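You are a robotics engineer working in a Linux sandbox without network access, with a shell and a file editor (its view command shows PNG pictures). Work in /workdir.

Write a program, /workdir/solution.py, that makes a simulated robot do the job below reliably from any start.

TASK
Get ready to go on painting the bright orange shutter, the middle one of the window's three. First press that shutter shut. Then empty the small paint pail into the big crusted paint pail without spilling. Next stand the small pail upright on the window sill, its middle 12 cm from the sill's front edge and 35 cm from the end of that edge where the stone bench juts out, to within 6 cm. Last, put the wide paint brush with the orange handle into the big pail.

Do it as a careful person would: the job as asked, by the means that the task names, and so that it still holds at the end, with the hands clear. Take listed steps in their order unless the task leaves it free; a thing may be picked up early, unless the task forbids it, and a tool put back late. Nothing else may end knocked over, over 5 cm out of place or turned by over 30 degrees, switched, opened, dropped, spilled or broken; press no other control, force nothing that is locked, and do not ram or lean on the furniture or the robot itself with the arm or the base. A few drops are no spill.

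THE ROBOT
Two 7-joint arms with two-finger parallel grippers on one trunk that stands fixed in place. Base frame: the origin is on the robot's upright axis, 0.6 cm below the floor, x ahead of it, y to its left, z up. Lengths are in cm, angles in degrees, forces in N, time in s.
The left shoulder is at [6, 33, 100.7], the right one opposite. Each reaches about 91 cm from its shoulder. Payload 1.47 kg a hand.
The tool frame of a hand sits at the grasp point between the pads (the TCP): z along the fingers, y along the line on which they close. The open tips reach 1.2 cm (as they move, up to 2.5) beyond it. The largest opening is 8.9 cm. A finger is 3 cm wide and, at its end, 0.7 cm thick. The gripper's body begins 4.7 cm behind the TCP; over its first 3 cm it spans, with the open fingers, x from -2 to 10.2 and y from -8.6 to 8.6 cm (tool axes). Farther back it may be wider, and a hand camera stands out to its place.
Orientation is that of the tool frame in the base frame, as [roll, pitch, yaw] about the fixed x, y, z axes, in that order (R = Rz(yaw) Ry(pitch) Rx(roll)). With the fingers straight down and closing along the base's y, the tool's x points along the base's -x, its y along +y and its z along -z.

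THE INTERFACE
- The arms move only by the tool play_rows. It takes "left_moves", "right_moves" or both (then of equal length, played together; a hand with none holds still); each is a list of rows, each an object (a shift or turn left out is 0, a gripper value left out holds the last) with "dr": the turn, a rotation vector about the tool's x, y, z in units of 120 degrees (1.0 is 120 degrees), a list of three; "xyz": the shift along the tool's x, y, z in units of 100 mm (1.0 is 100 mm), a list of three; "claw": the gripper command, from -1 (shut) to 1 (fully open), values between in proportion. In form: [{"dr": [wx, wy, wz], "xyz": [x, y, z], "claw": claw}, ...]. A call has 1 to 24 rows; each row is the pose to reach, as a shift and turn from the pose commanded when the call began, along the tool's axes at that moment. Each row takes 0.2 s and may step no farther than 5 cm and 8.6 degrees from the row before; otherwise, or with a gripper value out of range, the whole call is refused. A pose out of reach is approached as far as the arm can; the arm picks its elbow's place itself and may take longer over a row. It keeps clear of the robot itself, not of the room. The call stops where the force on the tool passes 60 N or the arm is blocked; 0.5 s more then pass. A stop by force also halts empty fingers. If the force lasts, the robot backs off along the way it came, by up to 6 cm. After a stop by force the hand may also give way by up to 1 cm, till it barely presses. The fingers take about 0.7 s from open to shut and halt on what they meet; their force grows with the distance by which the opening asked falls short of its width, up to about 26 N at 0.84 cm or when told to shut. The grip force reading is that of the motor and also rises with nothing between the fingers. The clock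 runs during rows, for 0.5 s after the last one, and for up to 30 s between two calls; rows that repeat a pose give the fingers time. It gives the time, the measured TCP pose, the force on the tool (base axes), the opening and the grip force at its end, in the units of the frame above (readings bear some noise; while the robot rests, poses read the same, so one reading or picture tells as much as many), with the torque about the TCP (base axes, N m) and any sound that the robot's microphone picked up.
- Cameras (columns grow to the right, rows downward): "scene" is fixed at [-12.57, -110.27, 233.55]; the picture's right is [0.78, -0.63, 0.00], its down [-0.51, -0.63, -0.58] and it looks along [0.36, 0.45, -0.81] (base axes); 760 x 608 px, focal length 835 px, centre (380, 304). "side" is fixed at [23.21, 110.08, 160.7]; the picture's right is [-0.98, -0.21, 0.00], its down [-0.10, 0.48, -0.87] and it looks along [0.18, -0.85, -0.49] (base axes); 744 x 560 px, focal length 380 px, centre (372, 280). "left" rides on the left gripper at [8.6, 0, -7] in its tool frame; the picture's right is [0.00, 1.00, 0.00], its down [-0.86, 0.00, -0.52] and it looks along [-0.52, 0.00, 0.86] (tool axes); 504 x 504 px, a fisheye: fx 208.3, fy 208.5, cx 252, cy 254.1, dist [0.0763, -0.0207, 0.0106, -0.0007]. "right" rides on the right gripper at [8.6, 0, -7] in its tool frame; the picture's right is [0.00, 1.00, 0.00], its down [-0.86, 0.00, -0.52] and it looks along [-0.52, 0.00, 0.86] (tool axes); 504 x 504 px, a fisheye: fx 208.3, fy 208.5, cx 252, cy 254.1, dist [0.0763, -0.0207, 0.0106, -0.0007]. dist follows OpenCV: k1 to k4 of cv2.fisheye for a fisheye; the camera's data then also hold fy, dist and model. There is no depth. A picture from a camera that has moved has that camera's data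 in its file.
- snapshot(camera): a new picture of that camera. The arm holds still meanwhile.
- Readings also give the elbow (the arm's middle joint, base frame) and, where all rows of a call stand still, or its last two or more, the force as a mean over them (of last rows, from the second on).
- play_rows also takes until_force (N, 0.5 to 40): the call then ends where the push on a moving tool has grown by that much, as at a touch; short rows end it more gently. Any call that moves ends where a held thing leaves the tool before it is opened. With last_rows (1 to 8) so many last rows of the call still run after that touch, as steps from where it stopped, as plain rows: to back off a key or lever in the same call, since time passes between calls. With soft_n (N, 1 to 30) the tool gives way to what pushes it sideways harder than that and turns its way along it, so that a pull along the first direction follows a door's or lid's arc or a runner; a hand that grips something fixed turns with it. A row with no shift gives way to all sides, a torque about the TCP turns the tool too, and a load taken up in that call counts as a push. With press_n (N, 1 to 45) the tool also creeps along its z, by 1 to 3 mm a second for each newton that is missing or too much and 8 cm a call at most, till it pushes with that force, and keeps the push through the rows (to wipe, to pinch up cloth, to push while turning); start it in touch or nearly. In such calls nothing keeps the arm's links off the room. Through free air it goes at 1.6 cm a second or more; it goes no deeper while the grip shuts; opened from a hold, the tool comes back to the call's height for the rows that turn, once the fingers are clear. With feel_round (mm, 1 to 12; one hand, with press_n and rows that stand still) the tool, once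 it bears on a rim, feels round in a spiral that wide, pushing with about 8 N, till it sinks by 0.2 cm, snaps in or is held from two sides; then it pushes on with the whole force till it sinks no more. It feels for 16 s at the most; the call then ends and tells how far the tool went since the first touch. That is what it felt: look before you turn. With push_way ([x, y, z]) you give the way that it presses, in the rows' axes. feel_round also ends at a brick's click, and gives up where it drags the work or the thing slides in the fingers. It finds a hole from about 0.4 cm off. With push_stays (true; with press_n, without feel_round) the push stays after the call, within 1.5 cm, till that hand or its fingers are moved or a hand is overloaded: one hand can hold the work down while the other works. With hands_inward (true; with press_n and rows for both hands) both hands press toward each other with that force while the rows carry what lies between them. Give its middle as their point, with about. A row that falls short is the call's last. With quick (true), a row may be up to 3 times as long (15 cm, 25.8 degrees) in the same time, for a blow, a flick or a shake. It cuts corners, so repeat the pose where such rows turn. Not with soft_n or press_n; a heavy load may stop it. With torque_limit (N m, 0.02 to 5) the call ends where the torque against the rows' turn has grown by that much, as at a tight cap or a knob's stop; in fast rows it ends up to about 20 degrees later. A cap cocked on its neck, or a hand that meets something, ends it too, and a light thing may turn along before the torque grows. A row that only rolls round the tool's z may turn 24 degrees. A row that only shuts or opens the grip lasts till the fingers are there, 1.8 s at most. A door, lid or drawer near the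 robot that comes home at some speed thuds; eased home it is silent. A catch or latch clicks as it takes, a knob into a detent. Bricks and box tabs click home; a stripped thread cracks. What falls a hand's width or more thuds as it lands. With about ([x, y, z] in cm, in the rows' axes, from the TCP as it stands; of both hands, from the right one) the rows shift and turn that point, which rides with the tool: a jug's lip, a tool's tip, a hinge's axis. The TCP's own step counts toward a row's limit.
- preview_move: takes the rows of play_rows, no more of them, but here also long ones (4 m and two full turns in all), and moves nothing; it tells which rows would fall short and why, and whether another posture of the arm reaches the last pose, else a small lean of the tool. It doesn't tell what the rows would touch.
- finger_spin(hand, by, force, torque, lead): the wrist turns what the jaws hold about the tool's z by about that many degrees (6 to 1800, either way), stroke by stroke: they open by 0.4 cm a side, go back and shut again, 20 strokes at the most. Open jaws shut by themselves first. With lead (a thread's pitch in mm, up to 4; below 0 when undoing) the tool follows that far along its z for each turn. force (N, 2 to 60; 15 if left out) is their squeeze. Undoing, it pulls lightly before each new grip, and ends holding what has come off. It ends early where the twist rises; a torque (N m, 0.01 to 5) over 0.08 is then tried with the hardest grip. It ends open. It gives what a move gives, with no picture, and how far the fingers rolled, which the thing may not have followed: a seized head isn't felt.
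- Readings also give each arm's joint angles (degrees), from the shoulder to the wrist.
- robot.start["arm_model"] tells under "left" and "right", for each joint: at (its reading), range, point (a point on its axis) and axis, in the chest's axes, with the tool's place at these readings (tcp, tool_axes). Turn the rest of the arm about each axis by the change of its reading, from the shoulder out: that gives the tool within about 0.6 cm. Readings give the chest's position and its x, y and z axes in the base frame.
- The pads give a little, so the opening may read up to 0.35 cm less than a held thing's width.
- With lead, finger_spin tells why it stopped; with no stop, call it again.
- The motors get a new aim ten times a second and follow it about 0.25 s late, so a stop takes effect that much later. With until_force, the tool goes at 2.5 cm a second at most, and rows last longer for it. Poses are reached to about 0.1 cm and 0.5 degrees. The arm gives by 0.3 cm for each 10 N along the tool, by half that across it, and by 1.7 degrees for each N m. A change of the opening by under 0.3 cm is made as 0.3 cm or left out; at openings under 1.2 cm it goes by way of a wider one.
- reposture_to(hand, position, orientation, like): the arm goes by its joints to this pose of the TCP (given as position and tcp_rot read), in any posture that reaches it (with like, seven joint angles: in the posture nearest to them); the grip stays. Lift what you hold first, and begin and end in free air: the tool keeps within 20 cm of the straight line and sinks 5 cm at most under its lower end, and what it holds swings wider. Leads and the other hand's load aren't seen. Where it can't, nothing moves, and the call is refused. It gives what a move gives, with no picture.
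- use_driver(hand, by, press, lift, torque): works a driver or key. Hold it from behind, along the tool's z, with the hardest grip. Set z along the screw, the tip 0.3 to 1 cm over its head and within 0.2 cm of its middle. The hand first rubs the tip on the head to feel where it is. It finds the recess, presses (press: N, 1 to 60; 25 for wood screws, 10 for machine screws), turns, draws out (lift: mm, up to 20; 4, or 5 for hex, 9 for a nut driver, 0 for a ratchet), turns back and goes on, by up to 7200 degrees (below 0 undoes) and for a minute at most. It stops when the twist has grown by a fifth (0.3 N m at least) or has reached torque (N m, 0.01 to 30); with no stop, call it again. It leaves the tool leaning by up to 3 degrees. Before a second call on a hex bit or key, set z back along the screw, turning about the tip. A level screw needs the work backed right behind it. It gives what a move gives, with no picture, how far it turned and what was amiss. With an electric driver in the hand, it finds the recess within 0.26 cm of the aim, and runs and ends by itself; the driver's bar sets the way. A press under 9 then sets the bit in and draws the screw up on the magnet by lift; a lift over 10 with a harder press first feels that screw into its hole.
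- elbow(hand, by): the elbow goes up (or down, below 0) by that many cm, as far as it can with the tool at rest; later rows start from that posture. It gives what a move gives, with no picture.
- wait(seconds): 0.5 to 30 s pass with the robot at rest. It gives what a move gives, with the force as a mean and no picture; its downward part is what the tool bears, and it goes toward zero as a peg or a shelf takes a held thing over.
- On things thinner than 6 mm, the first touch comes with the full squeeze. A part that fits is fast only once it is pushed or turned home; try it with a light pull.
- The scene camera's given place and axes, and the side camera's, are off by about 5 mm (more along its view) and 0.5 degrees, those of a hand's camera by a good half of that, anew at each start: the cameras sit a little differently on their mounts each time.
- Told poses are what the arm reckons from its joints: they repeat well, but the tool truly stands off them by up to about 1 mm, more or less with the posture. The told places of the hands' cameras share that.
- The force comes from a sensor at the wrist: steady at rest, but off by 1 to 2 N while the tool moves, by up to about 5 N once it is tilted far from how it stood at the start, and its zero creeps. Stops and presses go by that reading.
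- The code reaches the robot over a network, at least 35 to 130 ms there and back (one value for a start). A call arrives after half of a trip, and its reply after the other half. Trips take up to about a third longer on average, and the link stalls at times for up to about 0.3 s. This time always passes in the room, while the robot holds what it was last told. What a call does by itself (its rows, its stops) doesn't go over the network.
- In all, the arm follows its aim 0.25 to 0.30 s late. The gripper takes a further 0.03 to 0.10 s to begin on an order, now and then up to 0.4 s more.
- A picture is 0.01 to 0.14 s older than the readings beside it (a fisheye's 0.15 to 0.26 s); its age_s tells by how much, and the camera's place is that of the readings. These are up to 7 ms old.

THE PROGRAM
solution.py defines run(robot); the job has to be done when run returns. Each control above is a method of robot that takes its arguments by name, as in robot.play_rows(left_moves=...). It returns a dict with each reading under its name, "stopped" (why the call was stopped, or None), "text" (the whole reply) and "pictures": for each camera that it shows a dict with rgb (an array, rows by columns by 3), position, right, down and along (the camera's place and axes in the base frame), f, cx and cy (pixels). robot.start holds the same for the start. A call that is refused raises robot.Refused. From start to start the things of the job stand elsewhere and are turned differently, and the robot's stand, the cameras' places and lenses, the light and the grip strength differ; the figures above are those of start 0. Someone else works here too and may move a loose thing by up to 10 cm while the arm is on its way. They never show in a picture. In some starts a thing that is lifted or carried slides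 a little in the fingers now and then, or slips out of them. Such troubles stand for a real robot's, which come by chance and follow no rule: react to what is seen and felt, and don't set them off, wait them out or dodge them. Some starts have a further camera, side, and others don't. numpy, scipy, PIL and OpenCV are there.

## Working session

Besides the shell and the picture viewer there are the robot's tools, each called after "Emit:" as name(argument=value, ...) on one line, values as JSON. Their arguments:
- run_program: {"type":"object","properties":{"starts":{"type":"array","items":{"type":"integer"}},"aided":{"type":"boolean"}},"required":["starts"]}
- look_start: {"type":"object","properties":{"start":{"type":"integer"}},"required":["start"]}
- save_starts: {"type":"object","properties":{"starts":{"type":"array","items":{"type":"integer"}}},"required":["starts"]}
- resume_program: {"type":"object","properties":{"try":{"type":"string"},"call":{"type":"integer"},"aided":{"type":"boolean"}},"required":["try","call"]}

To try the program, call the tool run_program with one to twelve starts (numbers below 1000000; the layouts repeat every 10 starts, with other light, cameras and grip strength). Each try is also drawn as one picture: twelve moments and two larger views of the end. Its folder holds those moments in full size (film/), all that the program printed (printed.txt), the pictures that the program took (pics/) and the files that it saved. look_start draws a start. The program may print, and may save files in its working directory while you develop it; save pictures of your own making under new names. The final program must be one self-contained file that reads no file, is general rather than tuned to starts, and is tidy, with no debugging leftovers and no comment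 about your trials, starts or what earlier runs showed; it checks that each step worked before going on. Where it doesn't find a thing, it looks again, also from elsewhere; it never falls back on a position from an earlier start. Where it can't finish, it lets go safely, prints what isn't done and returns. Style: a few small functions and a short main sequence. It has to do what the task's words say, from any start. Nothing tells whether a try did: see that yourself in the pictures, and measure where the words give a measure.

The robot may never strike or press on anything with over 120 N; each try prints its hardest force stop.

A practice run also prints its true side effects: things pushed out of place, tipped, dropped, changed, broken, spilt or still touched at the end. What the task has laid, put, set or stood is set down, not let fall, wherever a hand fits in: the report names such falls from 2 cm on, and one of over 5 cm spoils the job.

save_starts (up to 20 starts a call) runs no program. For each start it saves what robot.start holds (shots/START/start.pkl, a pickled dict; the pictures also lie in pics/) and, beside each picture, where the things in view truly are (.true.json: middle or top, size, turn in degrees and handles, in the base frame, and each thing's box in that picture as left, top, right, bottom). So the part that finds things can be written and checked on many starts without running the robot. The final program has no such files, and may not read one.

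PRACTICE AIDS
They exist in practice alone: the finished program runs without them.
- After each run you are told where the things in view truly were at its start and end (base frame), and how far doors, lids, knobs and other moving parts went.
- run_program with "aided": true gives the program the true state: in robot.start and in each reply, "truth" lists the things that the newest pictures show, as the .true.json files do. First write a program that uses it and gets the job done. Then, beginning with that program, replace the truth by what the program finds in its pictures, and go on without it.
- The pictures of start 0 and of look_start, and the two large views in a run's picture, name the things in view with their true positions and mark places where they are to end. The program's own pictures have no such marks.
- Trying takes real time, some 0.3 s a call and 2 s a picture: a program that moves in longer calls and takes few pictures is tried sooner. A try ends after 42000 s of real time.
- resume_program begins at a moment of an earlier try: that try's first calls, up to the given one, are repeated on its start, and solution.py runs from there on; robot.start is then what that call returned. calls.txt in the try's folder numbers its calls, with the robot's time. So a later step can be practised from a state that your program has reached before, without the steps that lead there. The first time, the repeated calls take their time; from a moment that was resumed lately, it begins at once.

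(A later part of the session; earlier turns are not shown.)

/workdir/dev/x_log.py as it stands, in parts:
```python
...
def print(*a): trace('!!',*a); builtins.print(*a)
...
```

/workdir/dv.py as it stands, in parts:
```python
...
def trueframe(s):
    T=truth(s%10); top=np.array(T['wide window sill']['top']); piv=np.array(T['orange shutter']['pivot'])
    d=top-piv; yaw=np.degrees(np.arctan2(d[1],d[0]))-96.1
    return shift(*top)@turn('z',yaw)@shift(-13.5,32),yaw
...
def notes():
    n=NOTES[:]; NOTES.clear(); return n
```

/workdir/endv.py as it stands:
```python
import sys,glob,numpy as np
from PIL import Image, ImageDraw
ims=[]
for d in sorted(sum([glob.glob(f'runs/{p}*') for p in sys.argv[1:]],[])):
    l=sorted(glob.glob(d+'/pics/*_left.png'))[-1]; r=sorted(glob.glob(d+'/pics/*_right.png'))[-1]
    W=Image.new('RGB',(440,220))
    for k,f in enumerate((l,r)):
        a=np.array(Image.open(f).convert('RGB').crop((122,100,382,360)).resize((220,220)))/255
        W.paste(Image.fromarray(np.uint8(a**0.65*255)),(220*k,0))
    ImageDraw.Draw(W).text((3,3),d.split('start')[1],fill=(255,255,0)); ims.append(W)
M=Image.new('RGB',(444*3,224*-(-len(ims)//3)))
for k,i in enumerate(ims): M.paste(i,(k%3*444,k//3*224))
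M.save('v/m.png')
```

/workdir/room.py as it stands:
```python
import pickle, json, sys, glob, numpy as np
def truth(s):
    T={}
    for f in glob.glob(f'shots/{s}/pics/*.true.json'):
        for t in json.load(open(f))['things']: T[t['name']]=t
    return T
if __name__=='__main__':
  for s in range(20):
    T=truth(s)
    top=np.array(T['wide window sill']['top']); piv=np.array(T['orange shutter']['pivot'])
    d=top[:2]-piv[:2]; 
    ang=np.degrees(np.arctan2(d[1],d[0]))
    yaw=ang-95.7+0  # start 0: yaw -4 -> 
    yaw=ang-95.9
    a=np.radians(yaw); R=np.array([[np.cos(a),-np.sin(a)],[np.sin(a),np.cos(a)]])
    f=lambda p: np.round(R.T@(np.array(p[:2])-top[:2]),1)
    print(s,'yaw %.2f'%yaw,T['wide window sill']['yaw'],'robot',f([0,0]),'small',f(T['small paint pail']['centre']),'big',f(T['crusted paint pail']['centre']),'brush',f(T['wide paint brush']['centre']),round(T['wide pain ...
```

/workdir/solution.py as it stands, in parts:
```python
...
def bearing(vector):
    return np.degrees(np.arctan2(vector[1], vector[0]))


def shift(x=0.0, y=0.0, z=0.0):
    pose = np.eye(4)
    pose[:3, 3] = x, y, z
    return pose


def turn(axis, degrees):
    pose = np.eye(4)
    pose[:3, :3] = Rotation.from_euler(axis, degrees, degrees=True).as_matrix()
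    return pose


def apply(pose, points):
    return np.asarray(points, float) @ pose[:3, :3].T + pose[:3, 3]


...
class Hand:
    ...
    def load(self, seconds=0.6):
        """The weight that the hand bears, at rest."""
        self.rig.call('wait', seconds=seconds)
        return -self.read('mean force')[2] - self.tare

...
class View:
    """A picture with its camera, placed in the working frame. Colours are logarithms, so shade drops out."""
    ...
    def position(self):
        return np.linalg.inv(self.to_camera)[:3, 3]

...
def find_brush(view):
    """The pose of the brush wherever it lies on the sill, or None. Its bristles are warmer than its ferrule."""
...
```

View /workdir/v/a.png

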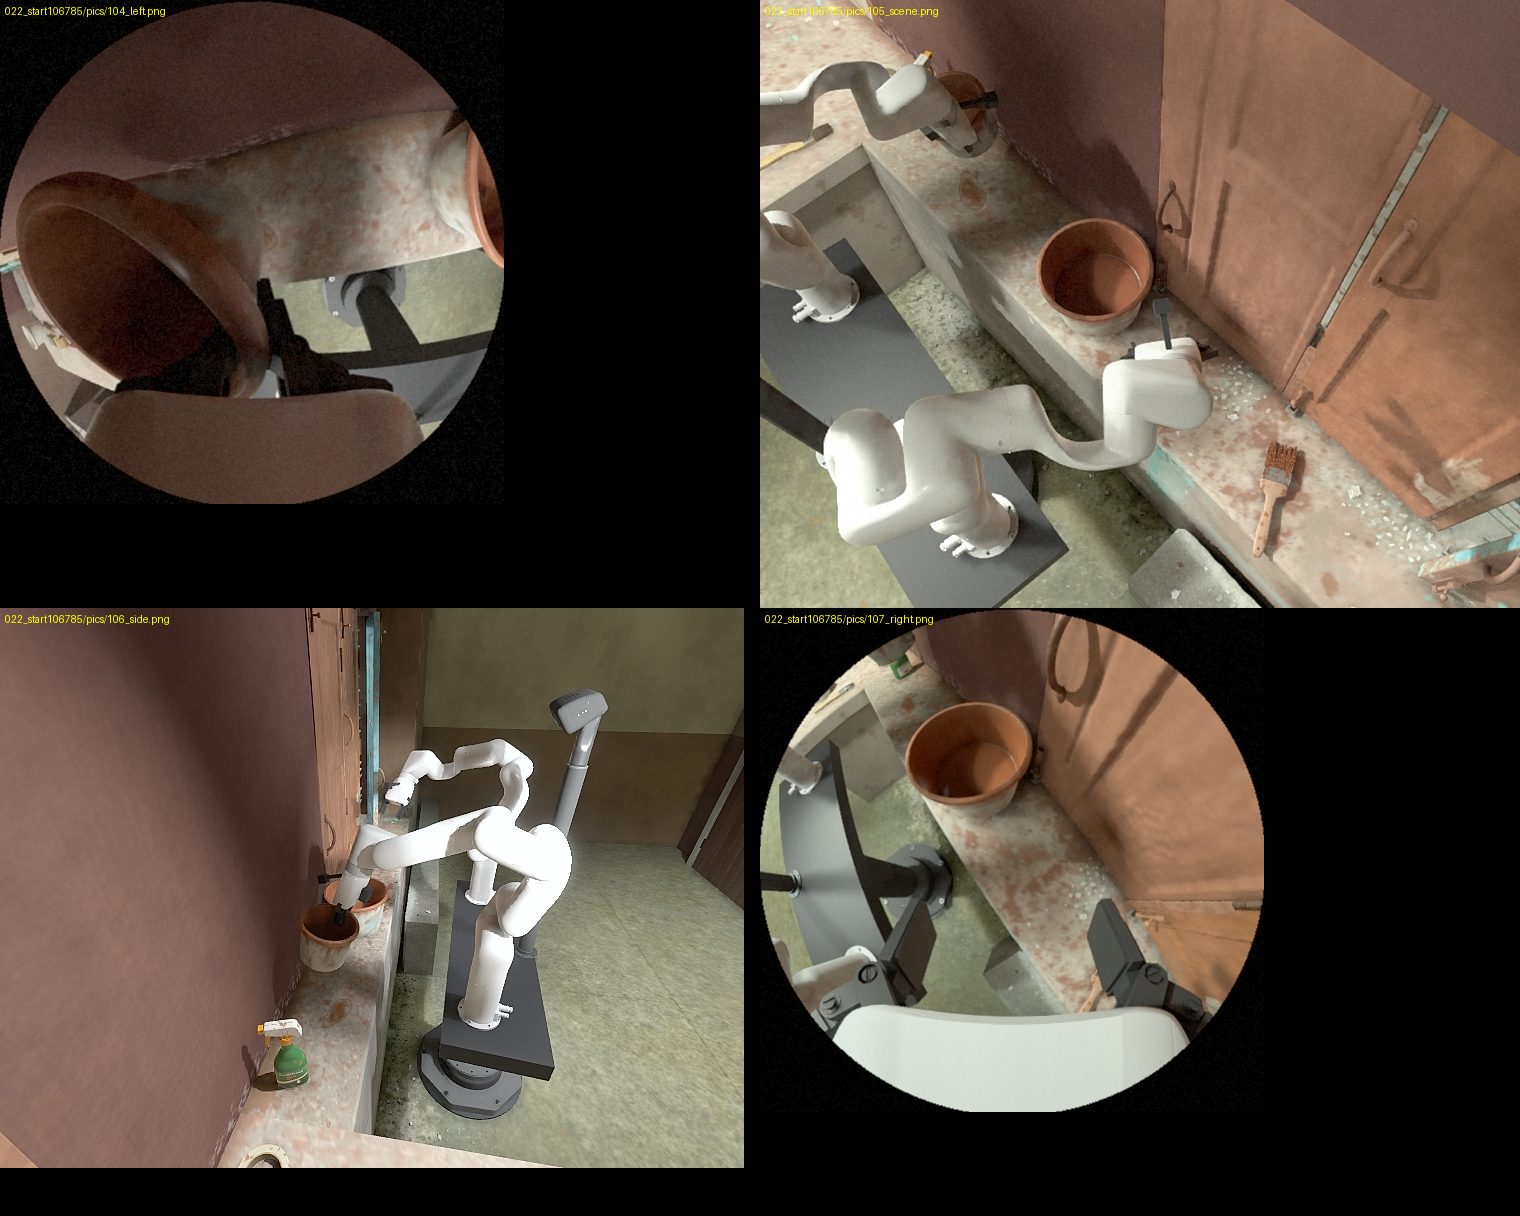

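Emit:
run_program(starts=[873450,984561,15672,26783,37894,48905,59016,60127,71238,82349,93455,104566])

```text
start 873450: the program ran to its end; ended at 189 s after 131 calls; force stops 0; side effects: none; picture: runs/023_start873450/film.png
truly, at the start (base frame, cm): orange shutter middle [60.7, -79.3, 129.8], turned to 13.0 degrees (shut 0.0, open 100.0); small paint pail middle [57.2, 27.8, 78.9], turned 40.0 degrees; crusted paint pail middle [55.2, -4.1, 80.7], turned 85.0 degrees; wide window sill top [58.0, 34.4, 72.6], turned -94.0 degrees; wide paint brush middle [42.9, -72.6, 73.5], turned 24.0 degrees
truly, at the end (base frame, cm): orange shutter middle [64.9, -79.5, 129.8], turned to -0.0 degrees (shut 0.0, open 100.0); small paint pail middle [56.9, 31.2, 78.9], turned 36.0 degrees; crusted paint pail middle [55.2, -4.1, 80.7], turned 85.0 degrees; wide window sill top [58.0, 34.4, 72.6], turned -94.0 degrees; wide paint brush middle [53.1, -6.3, 82.4], turned 44.0 degrees; bristles middle [60.1, 0.4, 75.4], turned to -1.3 degrees (shut 0.0, open 28.0); dull red shutter foot bolt middle [66.7, -21.8, 78.4], slid to 2.5 (shut 2.5, open 0.0); water spray bottle trigger middle [68.2, 56.7, 90.7], turned to -0.0 degrees (shut 0.0, open 20.0); water spray bottle middle [65.2, 55.9, 83.9], turned -164.0 degrees; dull red shutter middle [68.2, -37.5, 129.7], turned to 0.0 degrees (shut 0.0, open 100.0)
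truly, parts that move: orange shutter turns from 0 (shut) to 100 (open) degrees: 13 at the start, -0 to 13 on the way, -0 at the end; water spray bottle trigger turns from 0 (shut) to 20 (open) degrees: -0 at the start, -0 to -0 on the way, -0 at the end; orange shutter foot bolt slides from 25 (shut) to 0 (open) mm: 0 at the start, 0 to 0 on the way, 0 at the end; bristles turns from 0 (shut) to 28 (open) degrees: 0.2 at the start, -5 to 0.3 on the way, -1.3 at the end; brown shutter foot bolt slides from 25 (shut) to 0 (open) mm: 0 at the start, 0 to 0 on the way, 0 at the end; dull red shutter turns from 0 (shut) to 100 (open) degrees: 0 at the start, 0 to 0 on the way, 0 at the end; dull red shutter foot bolt slides from 25 (shut) to 0 (open) mm: 25 at the start, 25 to 25 on the way, 25 at the end
All done.

start 984561: the program ran to its end; ended at 201 s after 131 calls; force stops 0; side effects: none; picture: runs/023_start984561/film.png
truly, at the start (base frame, cm): orange shutter middle [82.2, -65.8, 130.2], turned to 13.0 degrees (shut 0.0, open 100.0); small paint pail middle [66.7, 41.8, 79.3], turned 65.0 degrees; crusted paint pail middle [68.9, 6.2, 81.0], turned -79.0 degrees; wide window sill top [65.8, 46.8, 73.0], turned -88.0 degrees; wide paint brush middle [63.6, -61.3, 73.8], turned 30.0 degrees
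truly, at the end (base frame, cm): orange shutter middle [86.4, -65.5, 130.2], turned to -0.0 degrees (shut 0.0, open 100.0); small paint pail middle [66.1, 42.7, 79.3], turned 52.0 degrees; crusted paint pail middle [68.9, 6.2, 81.0], turned -79.0 degrees; wide window sill top [65.8, 46.8, 73.0], turned -88.0 degrees; wide paint brush middle [66.9, 3.9, 82.6], turned 52.0 degrees; bristles middle [73.0, 11.5, 75.5], turned to -0.2 degrees (shut 0.0, open 28.0); dull red shutter foot bolt middle [81.2, -7.9, 78.8], slid to 2.5 (shut 2.5, open 0.0); water spray bottle trigger middle [73.2, 70.1, 91.0], turned to -0.0 degrees (shut 0.0, open 20.0); water spray bottle middle [70.4, 69.0, 84.2], turned -158.0 degrees; dull red shutter middle [84.6, -23.3, 130.1], turned to 0.0 degrees (shut 0.0, open 100.0)
truly, parts that move: orange shutter turns from 0 (shut) to 100 (open) degrees: 13 at the start, -0 to 13 on the way, -0 at the end; water spray bottle trigger turns from 0 (shut) to 20 (open) degrees: -0 at the start, -0 to -0 on the way, -0 at the end; dull red shutter foot bolt slides from 25 (shut) to 0 (open) mm: 25 at the start, 25 to 25 on the way, 25 at the end; orange shutter foot bolt slides from 25 (shut) to 0 (open) mm: 0 at the start, 0 to 0 on the way, 0 at the end; bristles turns from 0 (shut) to 28 (open) degrees: 0.2 at the start, -0.3 to 0.4 on the way, -0.2 at the end; brown shutter foot bolt slides from 25 (shut) to 0 (open) mm: 0 at the start, 0 to 0 on the way, 0 at the end; dull red shutter turns from 0 (shut) to 100 (open) degrees: 0 at the start, 0 to 0 on the way, 0 at the end
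All done.

start 15672: the program ran to its end; ended at 193 s after 132 calls; force stops 0; side effects: none; picture: runs/023_start15672/film.png
truly, at the start (base frame, cm): orange shutter middle [67.3, -74.2, 128.9], turned to 13.0 degrees (shut 0.0, open 100.0); small paint pail middle [57.0, 25.0, 77.9], turned 81.0 degrees; crusted paint pail middle [51.5, -4.6, 79.7], turned -87.0 degrees; wide window sill top [50.7, 38.3, 71.6], turned -87.0 degrees; wide paint brush middle [48.7, -69.8, 72.5], turned 31.0 degrees
truly, at the end (base frame, cm): orange shutter middle [71.4, -73.9, 128.9], turned to -0.0 degrees (shut 0.0, open 100.0); small paint pail middle [50.2, 35.1, 77.9], turned 95.0 degrees; crusted paint pail middle [51.5, -4.5, 79.7], turned -87.0 degrees; wide window sill top [50.7, 38.3, 71.6], turned -87.0 degrees; wide paint brush middle [49.7, -7.0, 81.2], turned 52.0 degrees; dull red shutter foot bolt middle [66.2, -16.4, 77.4], slid to 2.5 (shut 2.5, open 0.0); water spray bottle trigger middle [58.1, 61.7, 89.7], turned to -0.0 degrees (shut 0.0, open 20.0); water spray bottle middle [55.3, 60.5, 82.9], turned -157.0 degrees; dull red shutter middle [69.6, -31.8, 128.7], turned to 0.0 degrees (shut 0.0, open 100.0)
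truly, parts that move: orange shutter turns from 0 (shut) to 100 (open) degrees: 13 at the start, -0 to 13 on the way, -0 at the end; water spray bottle trigger turns from 0 (shut) to 20 (open) degrees: -0 at the start, -0 to -0 on the way, -0 at the end; orange shutter foot bolt slides from 25 (shut) to 0 (open) mm: 0 at the start, 0 to 0 on the way, 0 at the end; bristles turns from 0 (shut) to 28 (open) degrees: 0.2 at the start, -2.6 to 0.3 on the way, -1.6 at the end; brown shutter foot bolt slides from 25 (shut) to 0 (open) mm: 0 at the start, 0 to 0 on the way, 0 at the end; dull red shutter turns from 0 (shut) to 100 (open) degrees: 0 at the start, 0 to 0 on the way, 0 at the end; dull red shutter foot bolt slides from 25 (shut) to 0 (open) mm: 25 at the start, 25 to 25 on the way, 25 at the end
All done.

start 26783: the program ran to its end; ended at 206 s after 134 calls; force stops 0; side effects: none; picture: runs/023_start26783/film.png
truly, at the start (base frame, cm): orange shutter middle [59.4, -81.9, 128.5], turned to 13.0 degrees (shut 0.0, open 100.0); small paint pail middle [58.7, 20.3, 77.6], turned 155.0 degrees; crusted paint pail middle [50.7, -15.4, 79.3], turned -12.0 degrees; wide window sill top [55.3, 31.8, 71.3], turned -94.0 degrees; wide paint brush middle [41.5, -75.4, 72.1], turned 24.0 degrees; dull red shutter middle [66.3, -39.9, 128.4], turned to 0.0 degrees (shut 0.0, open 100.0)
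truly, at the end (base frame, cm): orange shutter middle [63.6, -82.0, 128.5], turned to -0.0 degrees (shut 0.0, open 100.0); small paint pail middle [53.8, 28.6, 77.6], turned 153.0 degrees; crusted paint pail middle [50.7, -15.4, 79.3], turned -12.0 degrees; wide window sill top [55.3, 31.8, 71.3], turned -94.0 degrees; wide paint brush middle [48.6, -17.6, 80.9], turned 48.0 degrees; bristles middle [55.1, -10.4, 73.8], turned to -1.1 degrees (shut 0.0, open 28.0); dull red shutter foot bolt middle [64.6, -24.3, 77.1], slid to 2.5 (shut 2.5, open 0.0); water spray bottle trigger middle [65.1, 54.2, 89.3], turned to -0.0 degrees (shut 0.0, open 20.0); water spray bottle middle [62.2, 53.4, 82.5], turned -164.0 degrees; dull red shutter middle [66.3, -39.9, 128.4], turned to 0.0 degrees (shut 0.0, open 100.0)
truly, parts that move: orange shutter turns from 0 (shut) to 100 (open) degrees: 13 at the start, -0 to 13 on the way, -0 at the end; dull red shutter turns from 0 (shut) to 100 (open) degrees: 0 at the start, 0 to 0 on the way, 0 at the end; water spray bottle trigger turns from 0 (shut) to 20 (open) degrees: -0 at the start, -0 to -0 on the way, -0 at the end; orange shutter foot bolt slides from 25 (shut) to 0 (open) mm: 0 at the start, 0 to 0 on the way, 0 at the end; bristles turns from 0 (shut) to 28 (open) degrees: 0.2 at the start, -4.1 to 0.3 on the way, -1.1 at the end; brown shutter foot bolt slides from 25 (shut) to 0 (open) mm: 0 at the start, 0 to 0 on the way, 0 at the end; dull red shutter foot bolt slides from 25 (shut) to 0 (open) mm: 25 at the start, 25 to 25 on the way, 25 at the end
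All done.

start 37894: the program ran to its end; ended at 221 s after 153 calls; force stops 0; side effects: none; picture: runs/023_start37894/film.png
truly, at the start (base frame, cm): orange shutter middle [46.6, -55.3, 128.3], turned to 13.0 degrees (shut 0.0, open 100.0); small paint pail middle [45.3, 45.1, 77.3], turned 93.0 degrees; crusted paint pail middle [41.4, 9.2, 79.1], turned 30.0 degrees; wide window sill top [47.4, 58.4, 71.0], turned -96.0 degrees; wide paint brush middle [28.9, -48.0, 71.9], turned 22.0 degrees; dull red shutter middle [55.3, -13.7, 128.1], turned to 0.0 degrees (shut 0.0, open 100.0)
truly, at the end (base frame, cm): orange shutter middle [50.7, -55.6, 128.3], turned to -0.0 degrees (shut 0.0, open 100.0); small paint pail middle [46.0, 55.1, 77.3], turned 92.0 degrees; crusted paint pail middle [41.4, 9.2, 79.1], turned 30.0 degrees; wide window sill top [47.4, 58.4, 71.0], turned -96.0 degrees; wide paint brush middle [39.3, 7.0, 80.5], turned 45.0 degrees; dull red shutter foot bolt middle [54.3, 2.0, 76.8], slid to 2.5 (shut 2.5, open 0.0); bristles middle [46.2, 13.8, 73.4], turned to -1.7 degrees (shut 0.0, open 28.0); water spray bottle trigger middle [58.2, 80.4, 89.1], turned to -0.0 degrees (shut 0.0, open 20.0); water spray bottle middle [55.2, 79.7, 82.3], turned -166.0 degrees; dull red shutter middle [55.3, -13.7, 128.1], turned to 0.0 degrees (shut 0.0, open 100.0)
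truly, parts that move: orange shutter turns from 0 (shut) to 100 (open) degrees: 13 at the start, -0 to 13 on the way, -0 at the end; dull red shutter turns from 0 (shut) to 100 (open) degrees: 0 at the start, 0 to 0 on the way, 0 at the end; water spray bottle trigger turns from 0 (shut) to 20 (open) degrees: -0 at the start, -0 to -0 on the way, -0 at the end; dull red shutter foot bolt slides from 25 (shut) to 0 (open) mm: 25 at the start, 25 to 25 on the way, 25 at the end; brown shutter foot bolt slides from 25 (shut) to 0 (open) mm: 0 at the start, 0 to 0 on the way, 0 at the end; orange shutter foot bolt slides from 25 (shut) to 0 (open) mm: 0 at the start, 0 to 0 on the way, 0 at the end; bristles turns from 0 (shut) to 28 (open) degrees: 0.2 at the start, -6.3 to 0.3 on the way, -1.7 at the end
put_brush: the brush is no longer where it was seen
All done.

start 48905: the program ran to its end; ended at 200 s after 133 calls; force stops 0; side effects: none; picture: runs/023_start48905/film.png
truly, at the start (base frame, cm): orange shutter middle [71.9, -69.6, 128.2], turned to 13.0 degrees (shut 0.0, open 100.0); small paint pail middle [56.0, 30.2, 77.3], turned 142.0 degrees; crusted paint pail middle [55.3, -5.0, 79.0], turned -175.0 degrees; wide window sill top [50.3, 42.0, 71.0], turned -85.0 degrees; wide paint brush middle [53.2, -66.0, 71.8], turned 33.0 degrees
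truly, at the end (base frame, cm): orange shutter middle [76.1, -69.1, 128.2], turned to -0.0 degrees (shut 0.0, open 100.0); small paint pail middle [50.6, 38.2, 77.3], turned 136.0 degrees; crusted paint pail middle [55.3, -5.0, 79.0], turned -175.0 degrees; wide window sill top [50.3, 42.0, 71.0], turned -85.0 degrees; wide paint brush middle [53.6, -7.5, 80.5], turned 53.0 degrees; dull red shutter foot bolt middle [68.2, -11.9, 76.8], slid to 2.5 (shut 2.5, open 0.0); bristles middle [59.4, 0.2, 73.3], turned to -1.3 degrees (shut 0.0, open 28.0); water spray bottle trigger middle [56.6, 65.7, 89.0], turned to -0.0 degrees (shut 0.0, open 20.0); water spray bottle middle [53.8, 64.4, 82.2], turned -155.0 degrees; dull red shutter middle [72.3, -27.1, 128.1], turned to 0.0 degrees (shut 0.0, open 100.0)
truly, parts that move: orange shutter turns from 0 (shut) to 100 (open) degrees: 13 at the start, -0 to 13 on the way, -0 at the end; water spray bottle trigger turns from 0 (shut) to 20 (open) degrees: -0 at the start, -0 to -0 on the way, -0 at the end; dull red shutter foot bolt slides from 25 (shut) to 0 (open) mm: 25 at the start, 25 to 25 on the way, 25 at the end; dull red shutter turns from 0 (shut) to 100 (open) degrees: 0 at the start, 0 to 0 on the way, 0 at the end; orange shutter foot bolt slides from 25 (shut) to 0 (open) mm: 0 at the start, 0 to 0 on the way, 0 at the end; bristles turns from 0 (shut) to 28 (open) degrees: 0.2 at the start, -4 to 0.3 on the way, -1.3 at the end; brown shutter foot bolt slides from 25 (shut) to 0 (open) mm: 0 at the start, 0 to 0 on the way, 0 at the end
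All done.

start 59016: the program ran to its end; ended at 187 s after 129 calls; force stops 0; side effects: none; picture: runs/023_start59016/film.png
truly, at the start (base frame, cm): orange shutter middle [60.7, -59.6, 128.5], turned to 13.0 degrees (shut 0.0, open 100.0); small paint pail middle [38.7, 39.6, 77.5], turned 52.0 degrees; crusted paint pail middle [46.1, 12.0, 79.3], turned -178.0 degrees; wide window sill top [42.4, 52.7, 71.3], turned -87.0 degrees; wide paint brush middle [42.1, -55.4, 72.1], turned 31.0 degrees
truly, at the end (base frame, cm): orange shutter middle [64.9, -59.2, 128.5], turned to -0.0 degrees (shut 0.0, open 100.0); small paint pail middle [41.5, 49.7, 77.5], turned 97.0 degrees; crusted paint pail middle [46.1, 12.0, 79.3], turned -178.0 degrees; wide window sill top [42.4, 52.7, 71.3], turned -87.0 degrees; wide paint brush middle [44.2, 9.6, 80.8], turned 52.0 degrees; bristles middle [50.1, 17.3, 73.6], turned to -1.1 degrees (shut 0.0, open 28.0); dull red shutter foot bolt middle [58.7, -1.8, 77.1], slid to 2.5 (shut 2.5, open 0.0); water spray bottle trigger middle [49.4, 76.2, 89.3], turned to -0.0 degrees (shut 0.0, open 20.0); water spray bottle middle [46.6, 74.9, 82.5], turned -157.0 degrees; dull red shutter middle [62.3, -17.1, 128.3], turned to 0.0 degrees (shut 0.0, open 100.0)
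truly, parts that move: orange shutter turns from 0 (shut) to 100 (open) degrees: 13 at the start, -0 to 13 on the way, -0 at the end; water spray bottle trigger turns from 0 (shut) to 20 (open) degrees: -0 at the start, -0 to -0 on the way, -0 at the end; dull red shutter turns from 0 (shut) to 100 (open) degrees: 0 at the start, 0 to 0 on the way, 0 at the end; dull red shutter foot bolt slides from 25 (shut) to 0 (open) mm: 25 at the start, 25 to 25 on the way, 25 at the end; orange shutter foot bolt slides from 25 (shut) to 0 (open) mm: 0 at the start, 0 to 0 on the way, 0 at the end; bristles turns from 0 (shut) to 28 (open) degrees: 0.2 at the start, -6.7 to 0.3 on the way, -1.1 at the end; brown shutter foot bolt slides from 25 (shut) to 0 (open) mm: 0 at the start, 0 to 0 on the way, 0 at the end
All done.

start 60127: the program ran to its end; ended at 204 s after 132 calls; force stops 0; side effects: none; picture: runs/023_start60127/film.png
truly, at the start (base frame, cm): orange shutter middle [74.8, -67.3, 130.0], turned to 13.0 degrees (shut 0.0, open 100.0); small paint pail middle [59.5, 32.8, 79.1], turned 127.0 degrees; crusted paint pail middle [53.6, -4.5, 80.9], turned 1.0 degrees; wide window sill top [53.1, 44.3, 72.8], turned -85.0 degrees; wide paint brush middle [56.0, -63.7, 73.7], turned 33.0 degrees
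truly, at the end (base frame, cm): orange shutter middle [78.9, -66.8, 130.0], turned to -0.0 degrees (shut 0.0, open 100.0); small paint pail middle [52.3, 40.8, 79.1], turned 141.0 degrees; crusted paint pail middle [53.6, -4.5, 80.9], turned 1.0 degrees; wide window sill top [53.1, 44.3, 72.8], turned -85.0 degrees; wide paint brush middle [51.8, -6.9, 82.2], turned 54.0 degrees; bristles middle [57.5, 0.9, 75.1], turned to -0.3 degrees (shut 0.0, open 28.0); dull red shutter foot bolt middle [71.0, -9.6, 78.6], slid to 2.5 (shut 2.5, open 0.0); water spray bottle trigger middle [59.3, 68.0, 90.9], turned to -0.0 degrees (shut 0.0, open 20.0); water spray bottle middle [56.5, 66.7, 84.1], turned -155.0 degrees; dull red shutter middle [75.1, -24.8, 129.9], turned to 0.0 degrees (shut 0.0, open 100.0)
truly, parts that move: orange shutter turns from 0 (shut) to 100 (open) degrees: 13 at the start, -0 to 13 on the way, -0 at the end; water spray bottle trigger turns from 0 (shut) to 20 (open) degrees: -0 at the start, -0 to -0 on the way, -0 at the end; dull red shutter foot bolt slides from 25 (shut) to 0 (open) mm: 25 at the start, 25 to 25 on the way, 25 at the end; orange shutter foot bolt slides from 25 (shut) to 0 (open) mm: 0 at the start, 0 to 0 on the way, 0 at the end; bristles turns from 0 (shut) to 28 (open) degrees: 0.2 at the start, -0.3 to 0.3 on the way, -0.3 at the end; brown shutter foot bolt slides from 25 (shut) to 0 (open) mm: 0 at the start, 0 to 0 on the way, 0 at the end; dull red shutter turns from 0 (shut) to 100 (open) degrees: 0 at the start, 0 to 0 on the way, 0 at the end
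All done.

start 71238: the program ran to its end; ended at 244 s after 174 calls; force stops 0; side effects: none; picture: runs/023_start71238/film.png
truly, at the start (base frame, cm): orange shutter middle [46.8, -62.3, 128.8], turned to 13.0 degrees (shut 0.0, open 100.0); small paint pail middle [45.2, 44.2, 77.9], turned -6.0 degrees; crusted paint pail middle [39.9, 12.5, 79.6], turned -101.0 degrees; wide paint brush middle [29.0, -55.3, 72.4], turned 22.0 degrees; dull red shutter middle [55.1, -20.6, 128.7], turned to 0.0 degrees (shut 0.0, open 100.0)
truly, at the end (base frame, cm): orange shutter middle [50.9, -62.6, 128.8], turned to -0.0 degrees (shut 0.0, open 100.0); small paint pail middle [45.0, 48.8, 77.9], turned -6.0 degrees; crusted paint pail middle [39.9, 12.5, 79.6], turned -101.0 degrees; wide window sill top [46.5, 51.4, 71.6], turned -96.0 degrees; wide paint brush middle [37.8, 10.4, 81.2], turned 45.0 degrees; bristles middle [44.6, 17.3, 74.2], turned to -1.7 degrees (shut 0.0, open 28.0); water spray bottle trigger middle [57.1, 73.5, 89.6], turned to -0.0 degrees (shut 0.0, open 20.0); water spray bottle middle [54.1, 72.7, 82.8], turned -166.0 degrees; dull red shutter foot bolt middle [53.9, -4.9, 77.4], slid to 2.5 (shut 2.5, open 0.0); dull red shutter middle [55.1, -20.6, 128.7], turned to 0.0 degrees (shut 0.0, open 100.0)
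truly, parts that move: orange shutter turns from 0 (shut) to 100 (open) degrees: 13 at the start, -0 to 13 on the way, -0 at the end; dull red shutter turns from 0 (shut) to 100 (open) degrees: 0 at the start, 0 to 0 on the way, 0 at the end; orange shutter foot bolt slides from 25 (shut) to 0 (open) mm: 0 at the start, 0 to 0 on the way, 0 at the end; water spray bottle trigger turns from 0 (shut) to 20 (open) degrees: -0 at the start, -0 to -0 on the way, -0 at the end; dull red shutter foot bolt slides from 25 (shut) to 0 (open) mm: 25 at the start, 25 to 25 on the way, 25 at the end; brown shutter foot bolt slides from 25 (shut) to 0 (open) mm: 0 at the start, 0 to 0 on the way, 0 at the end; bristles turns from 0 (shut) to 28 (open) degrees: 0.2 at the start, -4.4 to 0.3 on the way, -1.7 at the end
put_brush: the brush is no longer where it was seen
put_brush: the right hand was stopped: stopped in row 1 (right hand): the held thing left the tool; the commanded pose is now the measured one
All done.

start 82349: the program ran to its end; ended at 193 s after 131 calls; force stops 0; side effects: none; picture: runs/023_start82349/film.png
truly, at the start (base frame, cm): orange shutter middle [60.6, -81.1, 129.5], turned to 13.0 degrees (shut 0.0, open 100.0); small paint pail middle [54.8, 22.1, 78.5], turned 85.0 degrees; crusted paint pail middle [51.1, -7.1, 80.3], turned -143.0 degrees; wide window sill top [49.4, 32.0, 72.3], turned -90.0 degrees; wide paint brush middle [42.3, -75.8, 73.1], turned 28.0 degrees; dull red shutter middle [64.9, -38.8, 129.3], turned to 0.0 degrees (shut 0.0, open 100.0)
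truly, at the end (base frame, cm): orange shutter middle [64.8, -81.0, 129.5], turned to -0.0 degrees (shut 0.0, open 100.0); small paint pail middle [48.6, 28.6, 78.5], turned 97.0 degrees; crusted paint pail middle [51.1, -7.1, 80.3], turned -143.0 degrees; wide window sill top [49.4, 32.0, 72.3], turned -90.0 degrees; wide paint brush middle [49.2, -9.5, 81.9], turned 49.0 degrees; bristles middle [55.6, -2.2, 74.8], turned to -0.4 degrees (shut 0.0, open 28.0); dull red shutter foot bolt middle [62.2, -23.3, 78.1], slid to 2.5 (shut 2.5, open 0.0); water spray bottle trigger middle [57.8, 55.0, 90.3], turned to -0.0 degrees (shut 0.0, open 20.0); water spray bottle middle [54.9, 54.0, 83.5], turned -160.0 degrees; dull red shutter middle [64.9, -38.8, 129.3], turned to 0.0 degrees (shut 0.0, open 100.0)
truly, parts that move: orange shutter turns from 0 (shut) to 100 (open) degrees: 13 at the start, -0 to 13 on the way, -0 at the end; dull red shutter turns from 0 (shut) to 100 (open) degrees: 0 at the start, 0 to 0 on the way, 0 at the end; water spray bottle trigger turns from 0 (shut) to 20 (open) degrees: -0 at the start, -0 to -0 on the way, -0 at the end; dull red shutter foot bolt slides from 25 (shut) to 0 (open) mm: 25 at the start, 25 to 25 on the way, 25 at the end; orange shutter foot bolt slides from 25 (shut) to 0 (open) mm: 0 at the start, 0 to 0 on the way, 0 at the end; bristles turns from 0 (shut) to 28 (open) degrees: 0.2 at the start, -0.4 to 0.3 on the way, -0.4 at the end; brown shutter foot bolt slides from 25 (shut) to 0 (open) mm: 0 at the start, 0 to 0 on the way, 0 at the end
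All done.

start 93455: the program ran to its end; ended at 198 s after 129 calls; force stops 0; side effects: none; picture: runs/023_start93455/film.png
truly, at the start (base frame, cm): orange shutter middle [71.9, -69.6, 128.2], turned to 13.0 degrees (shut 0.0, open 100.0); small paint pail middle [56.0, 30.2, 77.3], turned 142.0 degrees; crusted paint pail middle [55.3, -5.0, 79.0], turned -175.0 degrees; wide window sill top [50.3, 42.0, 71.0], turned -85.0 degrees; wide paint brush middle [53.2, -66.0, 71.8], turned 33.0 degrees
truly, at the end (base frame, cm): orange shutter middle [76.1, -69.1, 128.2], turned to -0.0 degrees (shut 0.0, open 100.0); small paint pail middle [48.9, 38.6, 77.3], turned 146.0 degrees; crusted paint pail middle [55.3, -5.0, 79.0], turned -175.0 degrees; wide window sill top [50.3, 42.0, 71.0], turned -85.0 degrees; wide paint brush middle [53.7, -7.5, 80.8], turned 55.0 degrees; dull red shutter foot bolt middle [68.2, -11.9, 76.8], slid to 2.5 (shut 2.5, open 0.0); bristles middle [59.2, 0.4, 73.7], turned to -1.3 degrees (shut 0.0, open 28.0); water spray bottle trigger middle [56.6, 65.7, 89.0], turned to -0.0 degrees (shut 0.0, open 20.0); water spray bottle middle [53.8, 64.4, 82.2], turned -155.0 degrees; dull red shutter middle [72.3, -27.1, 128.1], turned to 0.0 degrees (shut 0.0, open 100.0)
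truly, parts that move: orange shutter turns from 0 (shut) to 100 (open) degrees: 13 at the start, -0 to 13 on the way, -0 at the end; water spray bottle trigger turns from 0 (shut) to 20 (open) degrees: -0 at the start, -0 to -0 on the way, -0 at the end; dull red shutter foot bolt slides from 25 (shut) to 0 (open) mm: 25 at the start, 25 to 25 on the way, 25 at the end; orange shutter foot bolt slides from 25 (shut) to 0 (open) mm: 0 at the start, 0 to 0 on the way, 0 at the end; bristles turns from 0 (shut) to 28 (open) degrees: 0.2 at the start, -1.9 to 0.3 on the way, -1.3 at the end; brown shutter foot bolt slides from 25 (shut) to 0 (open) mm: 0 at the start, 0 to 0 on the way, 0 at the end; dull red shutter turns from 0 (shut) to 100 (open) degrees: 0 at the start, 0 to 0 on the way, 0 at the end
All done.

start 104566: the program ran to its end; ended at 192 s after 130 calls; force stops 0; side effects: none; picture: runs/023_start104566/film.png
truly, at the start (base frame, cm): orange shutter middle [60.7, -59.6, 128.5], turned to 13.0 degrees (shut 0.0, open 100.0); small paint pail middle [38.7, 39.6, 77.5], turned 52.0 degrees; crusted paint pail middle [46.1, 12.0, 79.3], turned -178.0 degrees; wide window sill top [42.4, 52.7, 71.3], turned -87.0 degrees; wide paint brush middle [42.1, -55.4, 72.1], turned 31.0 degrees
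truly, at the end (base frame, cm): orange shutter middle [64.9, -59.2, 128.5], turned to -0.0 degrees (shut 0.0, open 100.0); small paint pail middle [41.4, 49.5, 77.5], turned 96.0 degrees; crusted paint pail middle [46.1, 12.0, 79.3], turned -178.0 degrees; wide window sill top [42.4, 52.7, 71.3], turned -87.0 degrees; wide paint brush middle [44.2, 9.6, 80.7], turned 51.0 degrees; bristles middle [50.3, 17.1, 73.5], turned to -1.7 degrees (shut 0.0, open 28.0); dull red shutter foot bolt middle [58.7, -1.8, 77.1], slid to 2.5 (shut 2.5, open 0.0); water spray bottle trigger middle [49.4, 76.2, 89.3], turned to -0.0 degrees (shut 0.0, open 20.0); water spray bottle middle [46.6, 74.9, 82.5], turned -157.0 degrees; dull red shutter middle [62.3, -17.1, 128.3], turned to 0.0 degrees (shut 0.0, open 100.0)
truly, parts that move: orange shutter turns from 0 (shut) to 100 (open) degrees: 13 at the start, -0 to 13 on the way, -0 at the end; water spray bottle trigger turns from 0 (shut) to 20 (open) degrees: -0 at the start, -0 to -0 on the way, -0 at the end; dull red shutter turns from 0 (shut) to 100 (open) degrees: 0 at the start, 0 to 0 on the way, 0 at the end; orange shutter foot bolt slides from 25 (shut) to 0 (open) mm: 0 at the start, 0 to 0 on the way, 0 at the end; bristles turns from 0 (shut) to 28 (open) degrees: 0.2 at the start, -2.5 to 0.4 on the way, -1.7 at the end; brown shutter foot bolt slides from 25 (shut) to 0 (open) mm: 0 at the start, 0 to 0 on the way, 0 at the end; dull red shutter foot bolt slides from 25 (shut) to 0 (open) mm: 25 at the start, 25 to 25 on the way, 25 at the end
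All done.
```

```bash
cd /workdir && python endv.py 023 && python - <<'E'
from dv import *
ends={873450:(56.9,31.2),984561:(66.1,42.7),15672:(50.2,35.1),26783:(53.8,28.6),37894:(46.0,55.1),48905:(50.6,38.2),59016:(41.5,49.7),60127:(52.3,40.8),71238:(45.0,48.8),82349:(48.6,28.6),93455:(48.9,38.6),104566:(41.4,49.5),106785:(53.4,37.2)}
for s,p in ends.items():
    try:
        F,_=trueframe(s)
    except KeyError:
        F=shift(46.5,51.4,71.6)@turn('z',-6)@shift(-13.5,32)
    g=apply(F,[12,-35,0])[:2]
    print(s,g.round(1),round(float(np.linalg.norm(g-p)),1))
E
md5sum solution.py runs/023_start71238/solution.py runs/021_start51230/solution.py; grep -n -i -E "note\(|open\(|pickle|truth|imwrite|\.save|sleep" solution.py; grep -n "#" solution.py; sed -n 112,150p runs/023_start71238/calls.txt | tr '\n' ';'; ls runs/023_start71238/pics/*right.png runs/023_start37894/pics/*right.png
```

```text
873450 [56.3 31.5] 0.7
984561 [64.4 43.7] 2.0
15672 [49.3 35.2] 0.9
26783 [53.6 28.9] 0.4
37894 [45.6 55.6] 0.6
48905 [49.1 38.9] 1.7
59016 [41.1 49.6] 0.4
60127 [51.9 41.2] 0.6
71238 [44.7 48.6] 0.4
82349 [47.9 29. ] 0.8
93455 [49.1 38.9] 0.3
104566 [41.1 49.6] 0.3
106785 [49.1 38.9] 4.6
ebd29ae02f4365dffe6c4631ab05f232  solution.py
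ebd29ae02f4365dffe6c4631ab05f232  runs/023_start71238/solution.py
ebd29ae02f4365dffe6c4631ab05f232  runs/021_start51230/solution.py
10:# Lengths are in cm, angles in degrees and forces in N. Once the sill is found, all places are in its
11:# frame: x from the front edge to the wall, y along the edge with 0 at the bench, z up from its top.
31:# ---------------------------------------------------------------- poses
90:# ---------------------------------------------------------------- the robot
197:# ---------------------------------------------------------------- pictures
290:# ---------------------------------------------------------------- finding things in pictures
424:# ---------------------------------------------------------------- looking for things
514:# ---------------------------------------------------------------- the shutter
533:# ---------------------------------------------------------------- the small pail
651:# ---------------------------------------------------------------- the brush
722:# ---------------------------------------------------------------- the job
112 162.6 s play_rows;113 162.7 s preview_move;114 165.5 s play_rows;115 166.7 s wait;116 166.8 s snapshot;117 166.9 s preview_move;118 169.8 s play_rows;119 170.9 s wait;120 171.0 s snapshot;121 172.1 s preview_move;122 174.5 s play_rows;123 175.7 s wait;124 175.8 s snapshot;125 177.1 s play_rows;126 178.2 s wait;127 178.2 s snapshot;128 181.7 s play_rows;129 182.6 s play_rows;130 184.0 s play_rows;131 185.5 s play_rows;132 186.1 s play_rows;133 187.2 s play_rows;134 188.6 s play_rows;135 189.9 s play_rows;136 191.6 s play_rows;137 191.7 s preview_move;138 195.1 s play_rows;139 196.2 s wait;140 196.3 s snapshot;141 196.5 s preview_move;142 199.5 s play_rows;143 200.7 s wait;144 200.8 s snapshot;145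 201.7 s preview_move;146 204.2 s play_rows;147 205.3 s wait;148 205.4 s snapshot;149 206.7 s play_rows;150 207.8 s wait;runs/023_start37894/pics/000_right.png
runs/023_start37894/pics/046_right.png
runs/023_start37894/pics/051_right.png
runs/023_start37894/pics/059_right.png
runs/023_start37894/pics/069_right.png
runs/023_start37894/pics/087_right.png
runs/023_start37894/pics/107_right.png
runs/023_start37894/pics/123_right.png
runs/023_start37894/pics/127_right.png
runs/023_start37894/pics/132_right.png
runs/023_start37894/pics/135_right.png
runs/023_start37894/pics/144_right.png
runs/023_start37894/pics/149_right.png
runs/023_start37894/pics/153_right.png
runs/023_start37894/pics/156_right.png
runs/023_start37894/pics/167_right.png
runs/023_start37894/pics/171_right.png
runs/023_start37894/pics/179_right.png
runs/023_start71238/pics/000_right.png
runs/023_start71238/pics/045_right.png
runs/023_start71238/pics/050_right.png
runs/023_start71238/pics/058_right.png
runs/023_start71238/pics/068_right.png
runs/023_start71238/pics/084_right.png
runs/023_start71238/pics/103_right.png
runs/023_start71238/pics/117_right.png
runs/023_start71238/pics/122_right.png
runs/023_start71238/pics/127_right.png
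runs/023_start71238/pics/130_right.png
runs/023_start71238/pics/139_right.png
runs/023_start71238/pics/143_right.png
runs/023_start71238/pics/148_right.png
runs/023_start71238/pics/151_right.png
runs/023_start71238/pics/166_right.png
runs/023_start71238/pics/170_right.png
runs/023_start71238/pics/174_right.png
runs/023_start71238/pics/178_right.png
runs/023_start71238/pics/188_right.png
runs/023_start71238/pics/193_right.png
runs/023_start71238/pics/201_right.png
```

View /workdir/v/m.png

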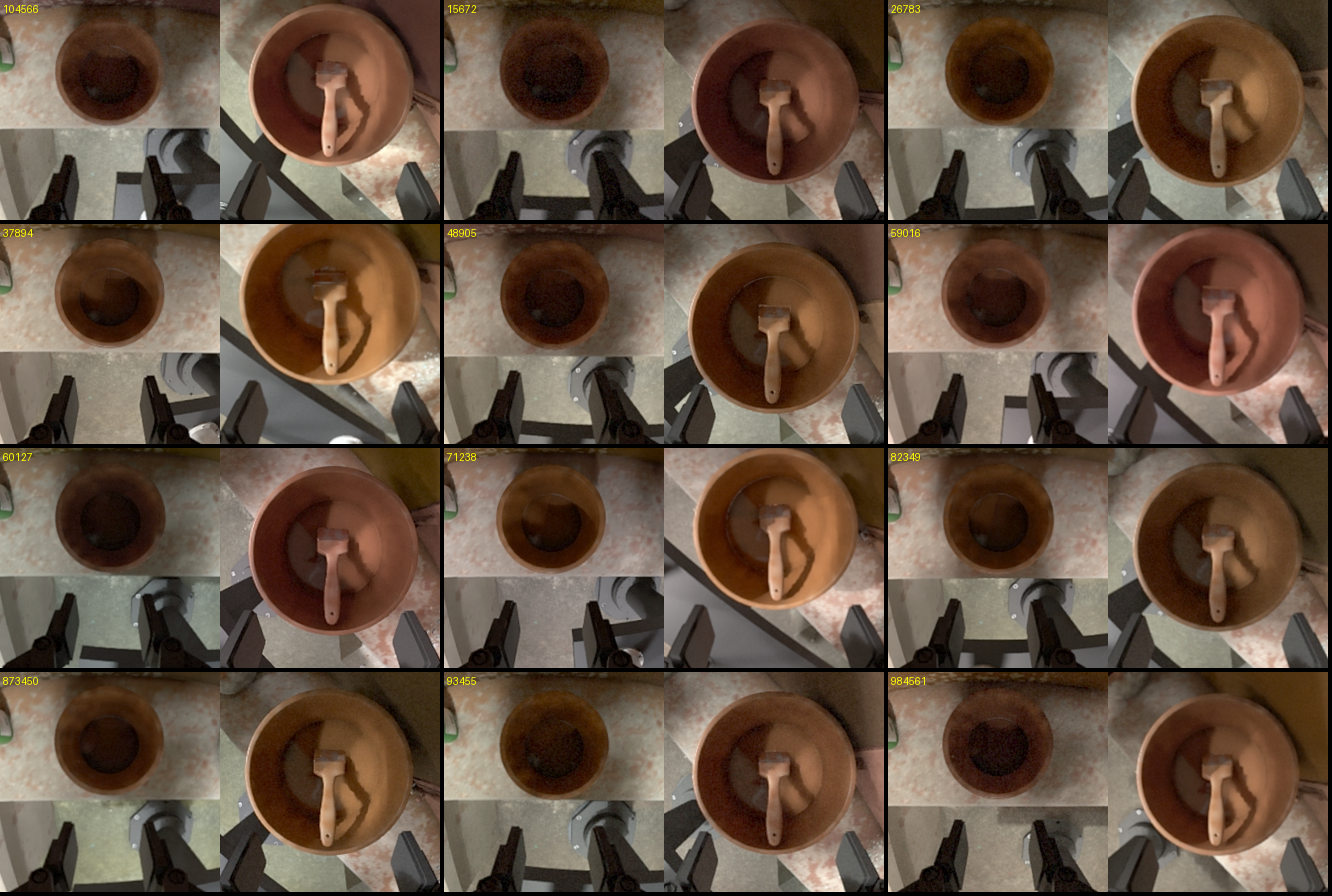

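View /workdir/runs/023_start71238/film.png

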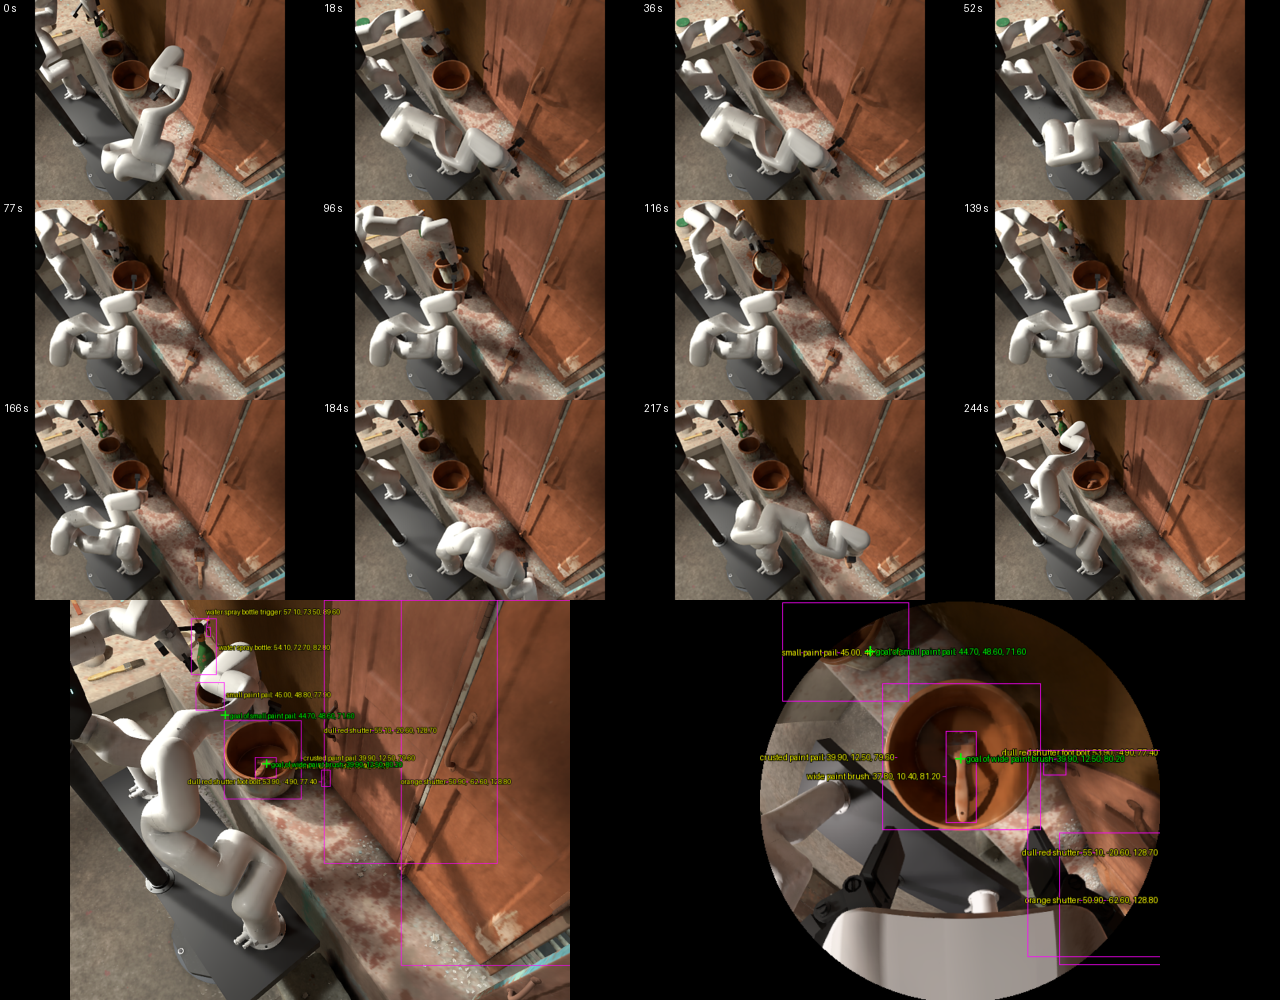

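```bash
cd /workdir && python - <<'E'
from dv import *
for r in ('021_start762348','023_start37894','023_start71238'):
    s=int(r.split('start')[1])
    try: F,_=trueframe(s)
    except KeyError: F=shift(46.5,51.4,71.6)@turn('z',-6)@shift(-13.5,32)
    print(r)
    for f in sorted(glob.glob(f'runs/{r}/pics/*_right.png')):
        if int(f.split('/')[-1][:3])<115: continue
        p=json.load(open(f[:-4]+'.json')); p['rgb']=np.array(Image.open(f).convert('RGB'))
        v=View(p,F)
        if v.position[1]>-125: continue
        b=find_brush(v); notes()
        if b is not None: print('  ',f.split('/')[-1],'cam z',round(v.position[2]),'brush',b[:2,3].round(1),round(bearing(b[:2,0])))
E
md5sum solution.py
```

```text
021_start762348
   121_right.png cam z 37 brush [   6.6 -139.5] 28
   126_right.png cam z 24 brush [   6.4 -139.6] 28
   129_right.png cam z 16 brush [   9.6 -139.3] 31
   142_right.png cam z 37 brush [   9.6 -139.1] 30
   147_right.png cam z 24 brush [   9.6 -139.2] 30
   150_right.png cam z 16 brush [   9.4 -139.3] 31
023_start37894
   127_right.png cam z 38 brush [   6.9 -139.9] 28
   132_right.png cam z 25 brush [   7.  -139.5] 28
   135_right.png cam z 17 brush [  11.5 -137.3] 28
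   149_right.png cam z 38 brush [  11.4 -137.7] 28
   153_right.png cam z 25 brush [  11.5 -137.4] 28
   156_right.png cam z 17 brush [  11.5 -137.4] 28
023_start71238
   122_right.png cam z 38 brush [   7.2 -140. ] 28
   127_right.png cam z 25 brush [   7.  -139.8] 28
   143_right.png cam z 38 brush [  13.3 -145.6] 53
   148_right.png cam z 25 brush [  13.5 -145.2] 53
   151_right.png cam z 17 brush [  13.5 -145.3] 54
   170_right.png cam z 38 brush [  13.8 -145.9] 52
   174_right.png cam z 25 brush [  13.8 -145.6] 52
   178_right.png cam z 17 brush [  13.6 -145.6] 53
ebd29ae02f4365dffe6c4631ab05f232  solution.py
```

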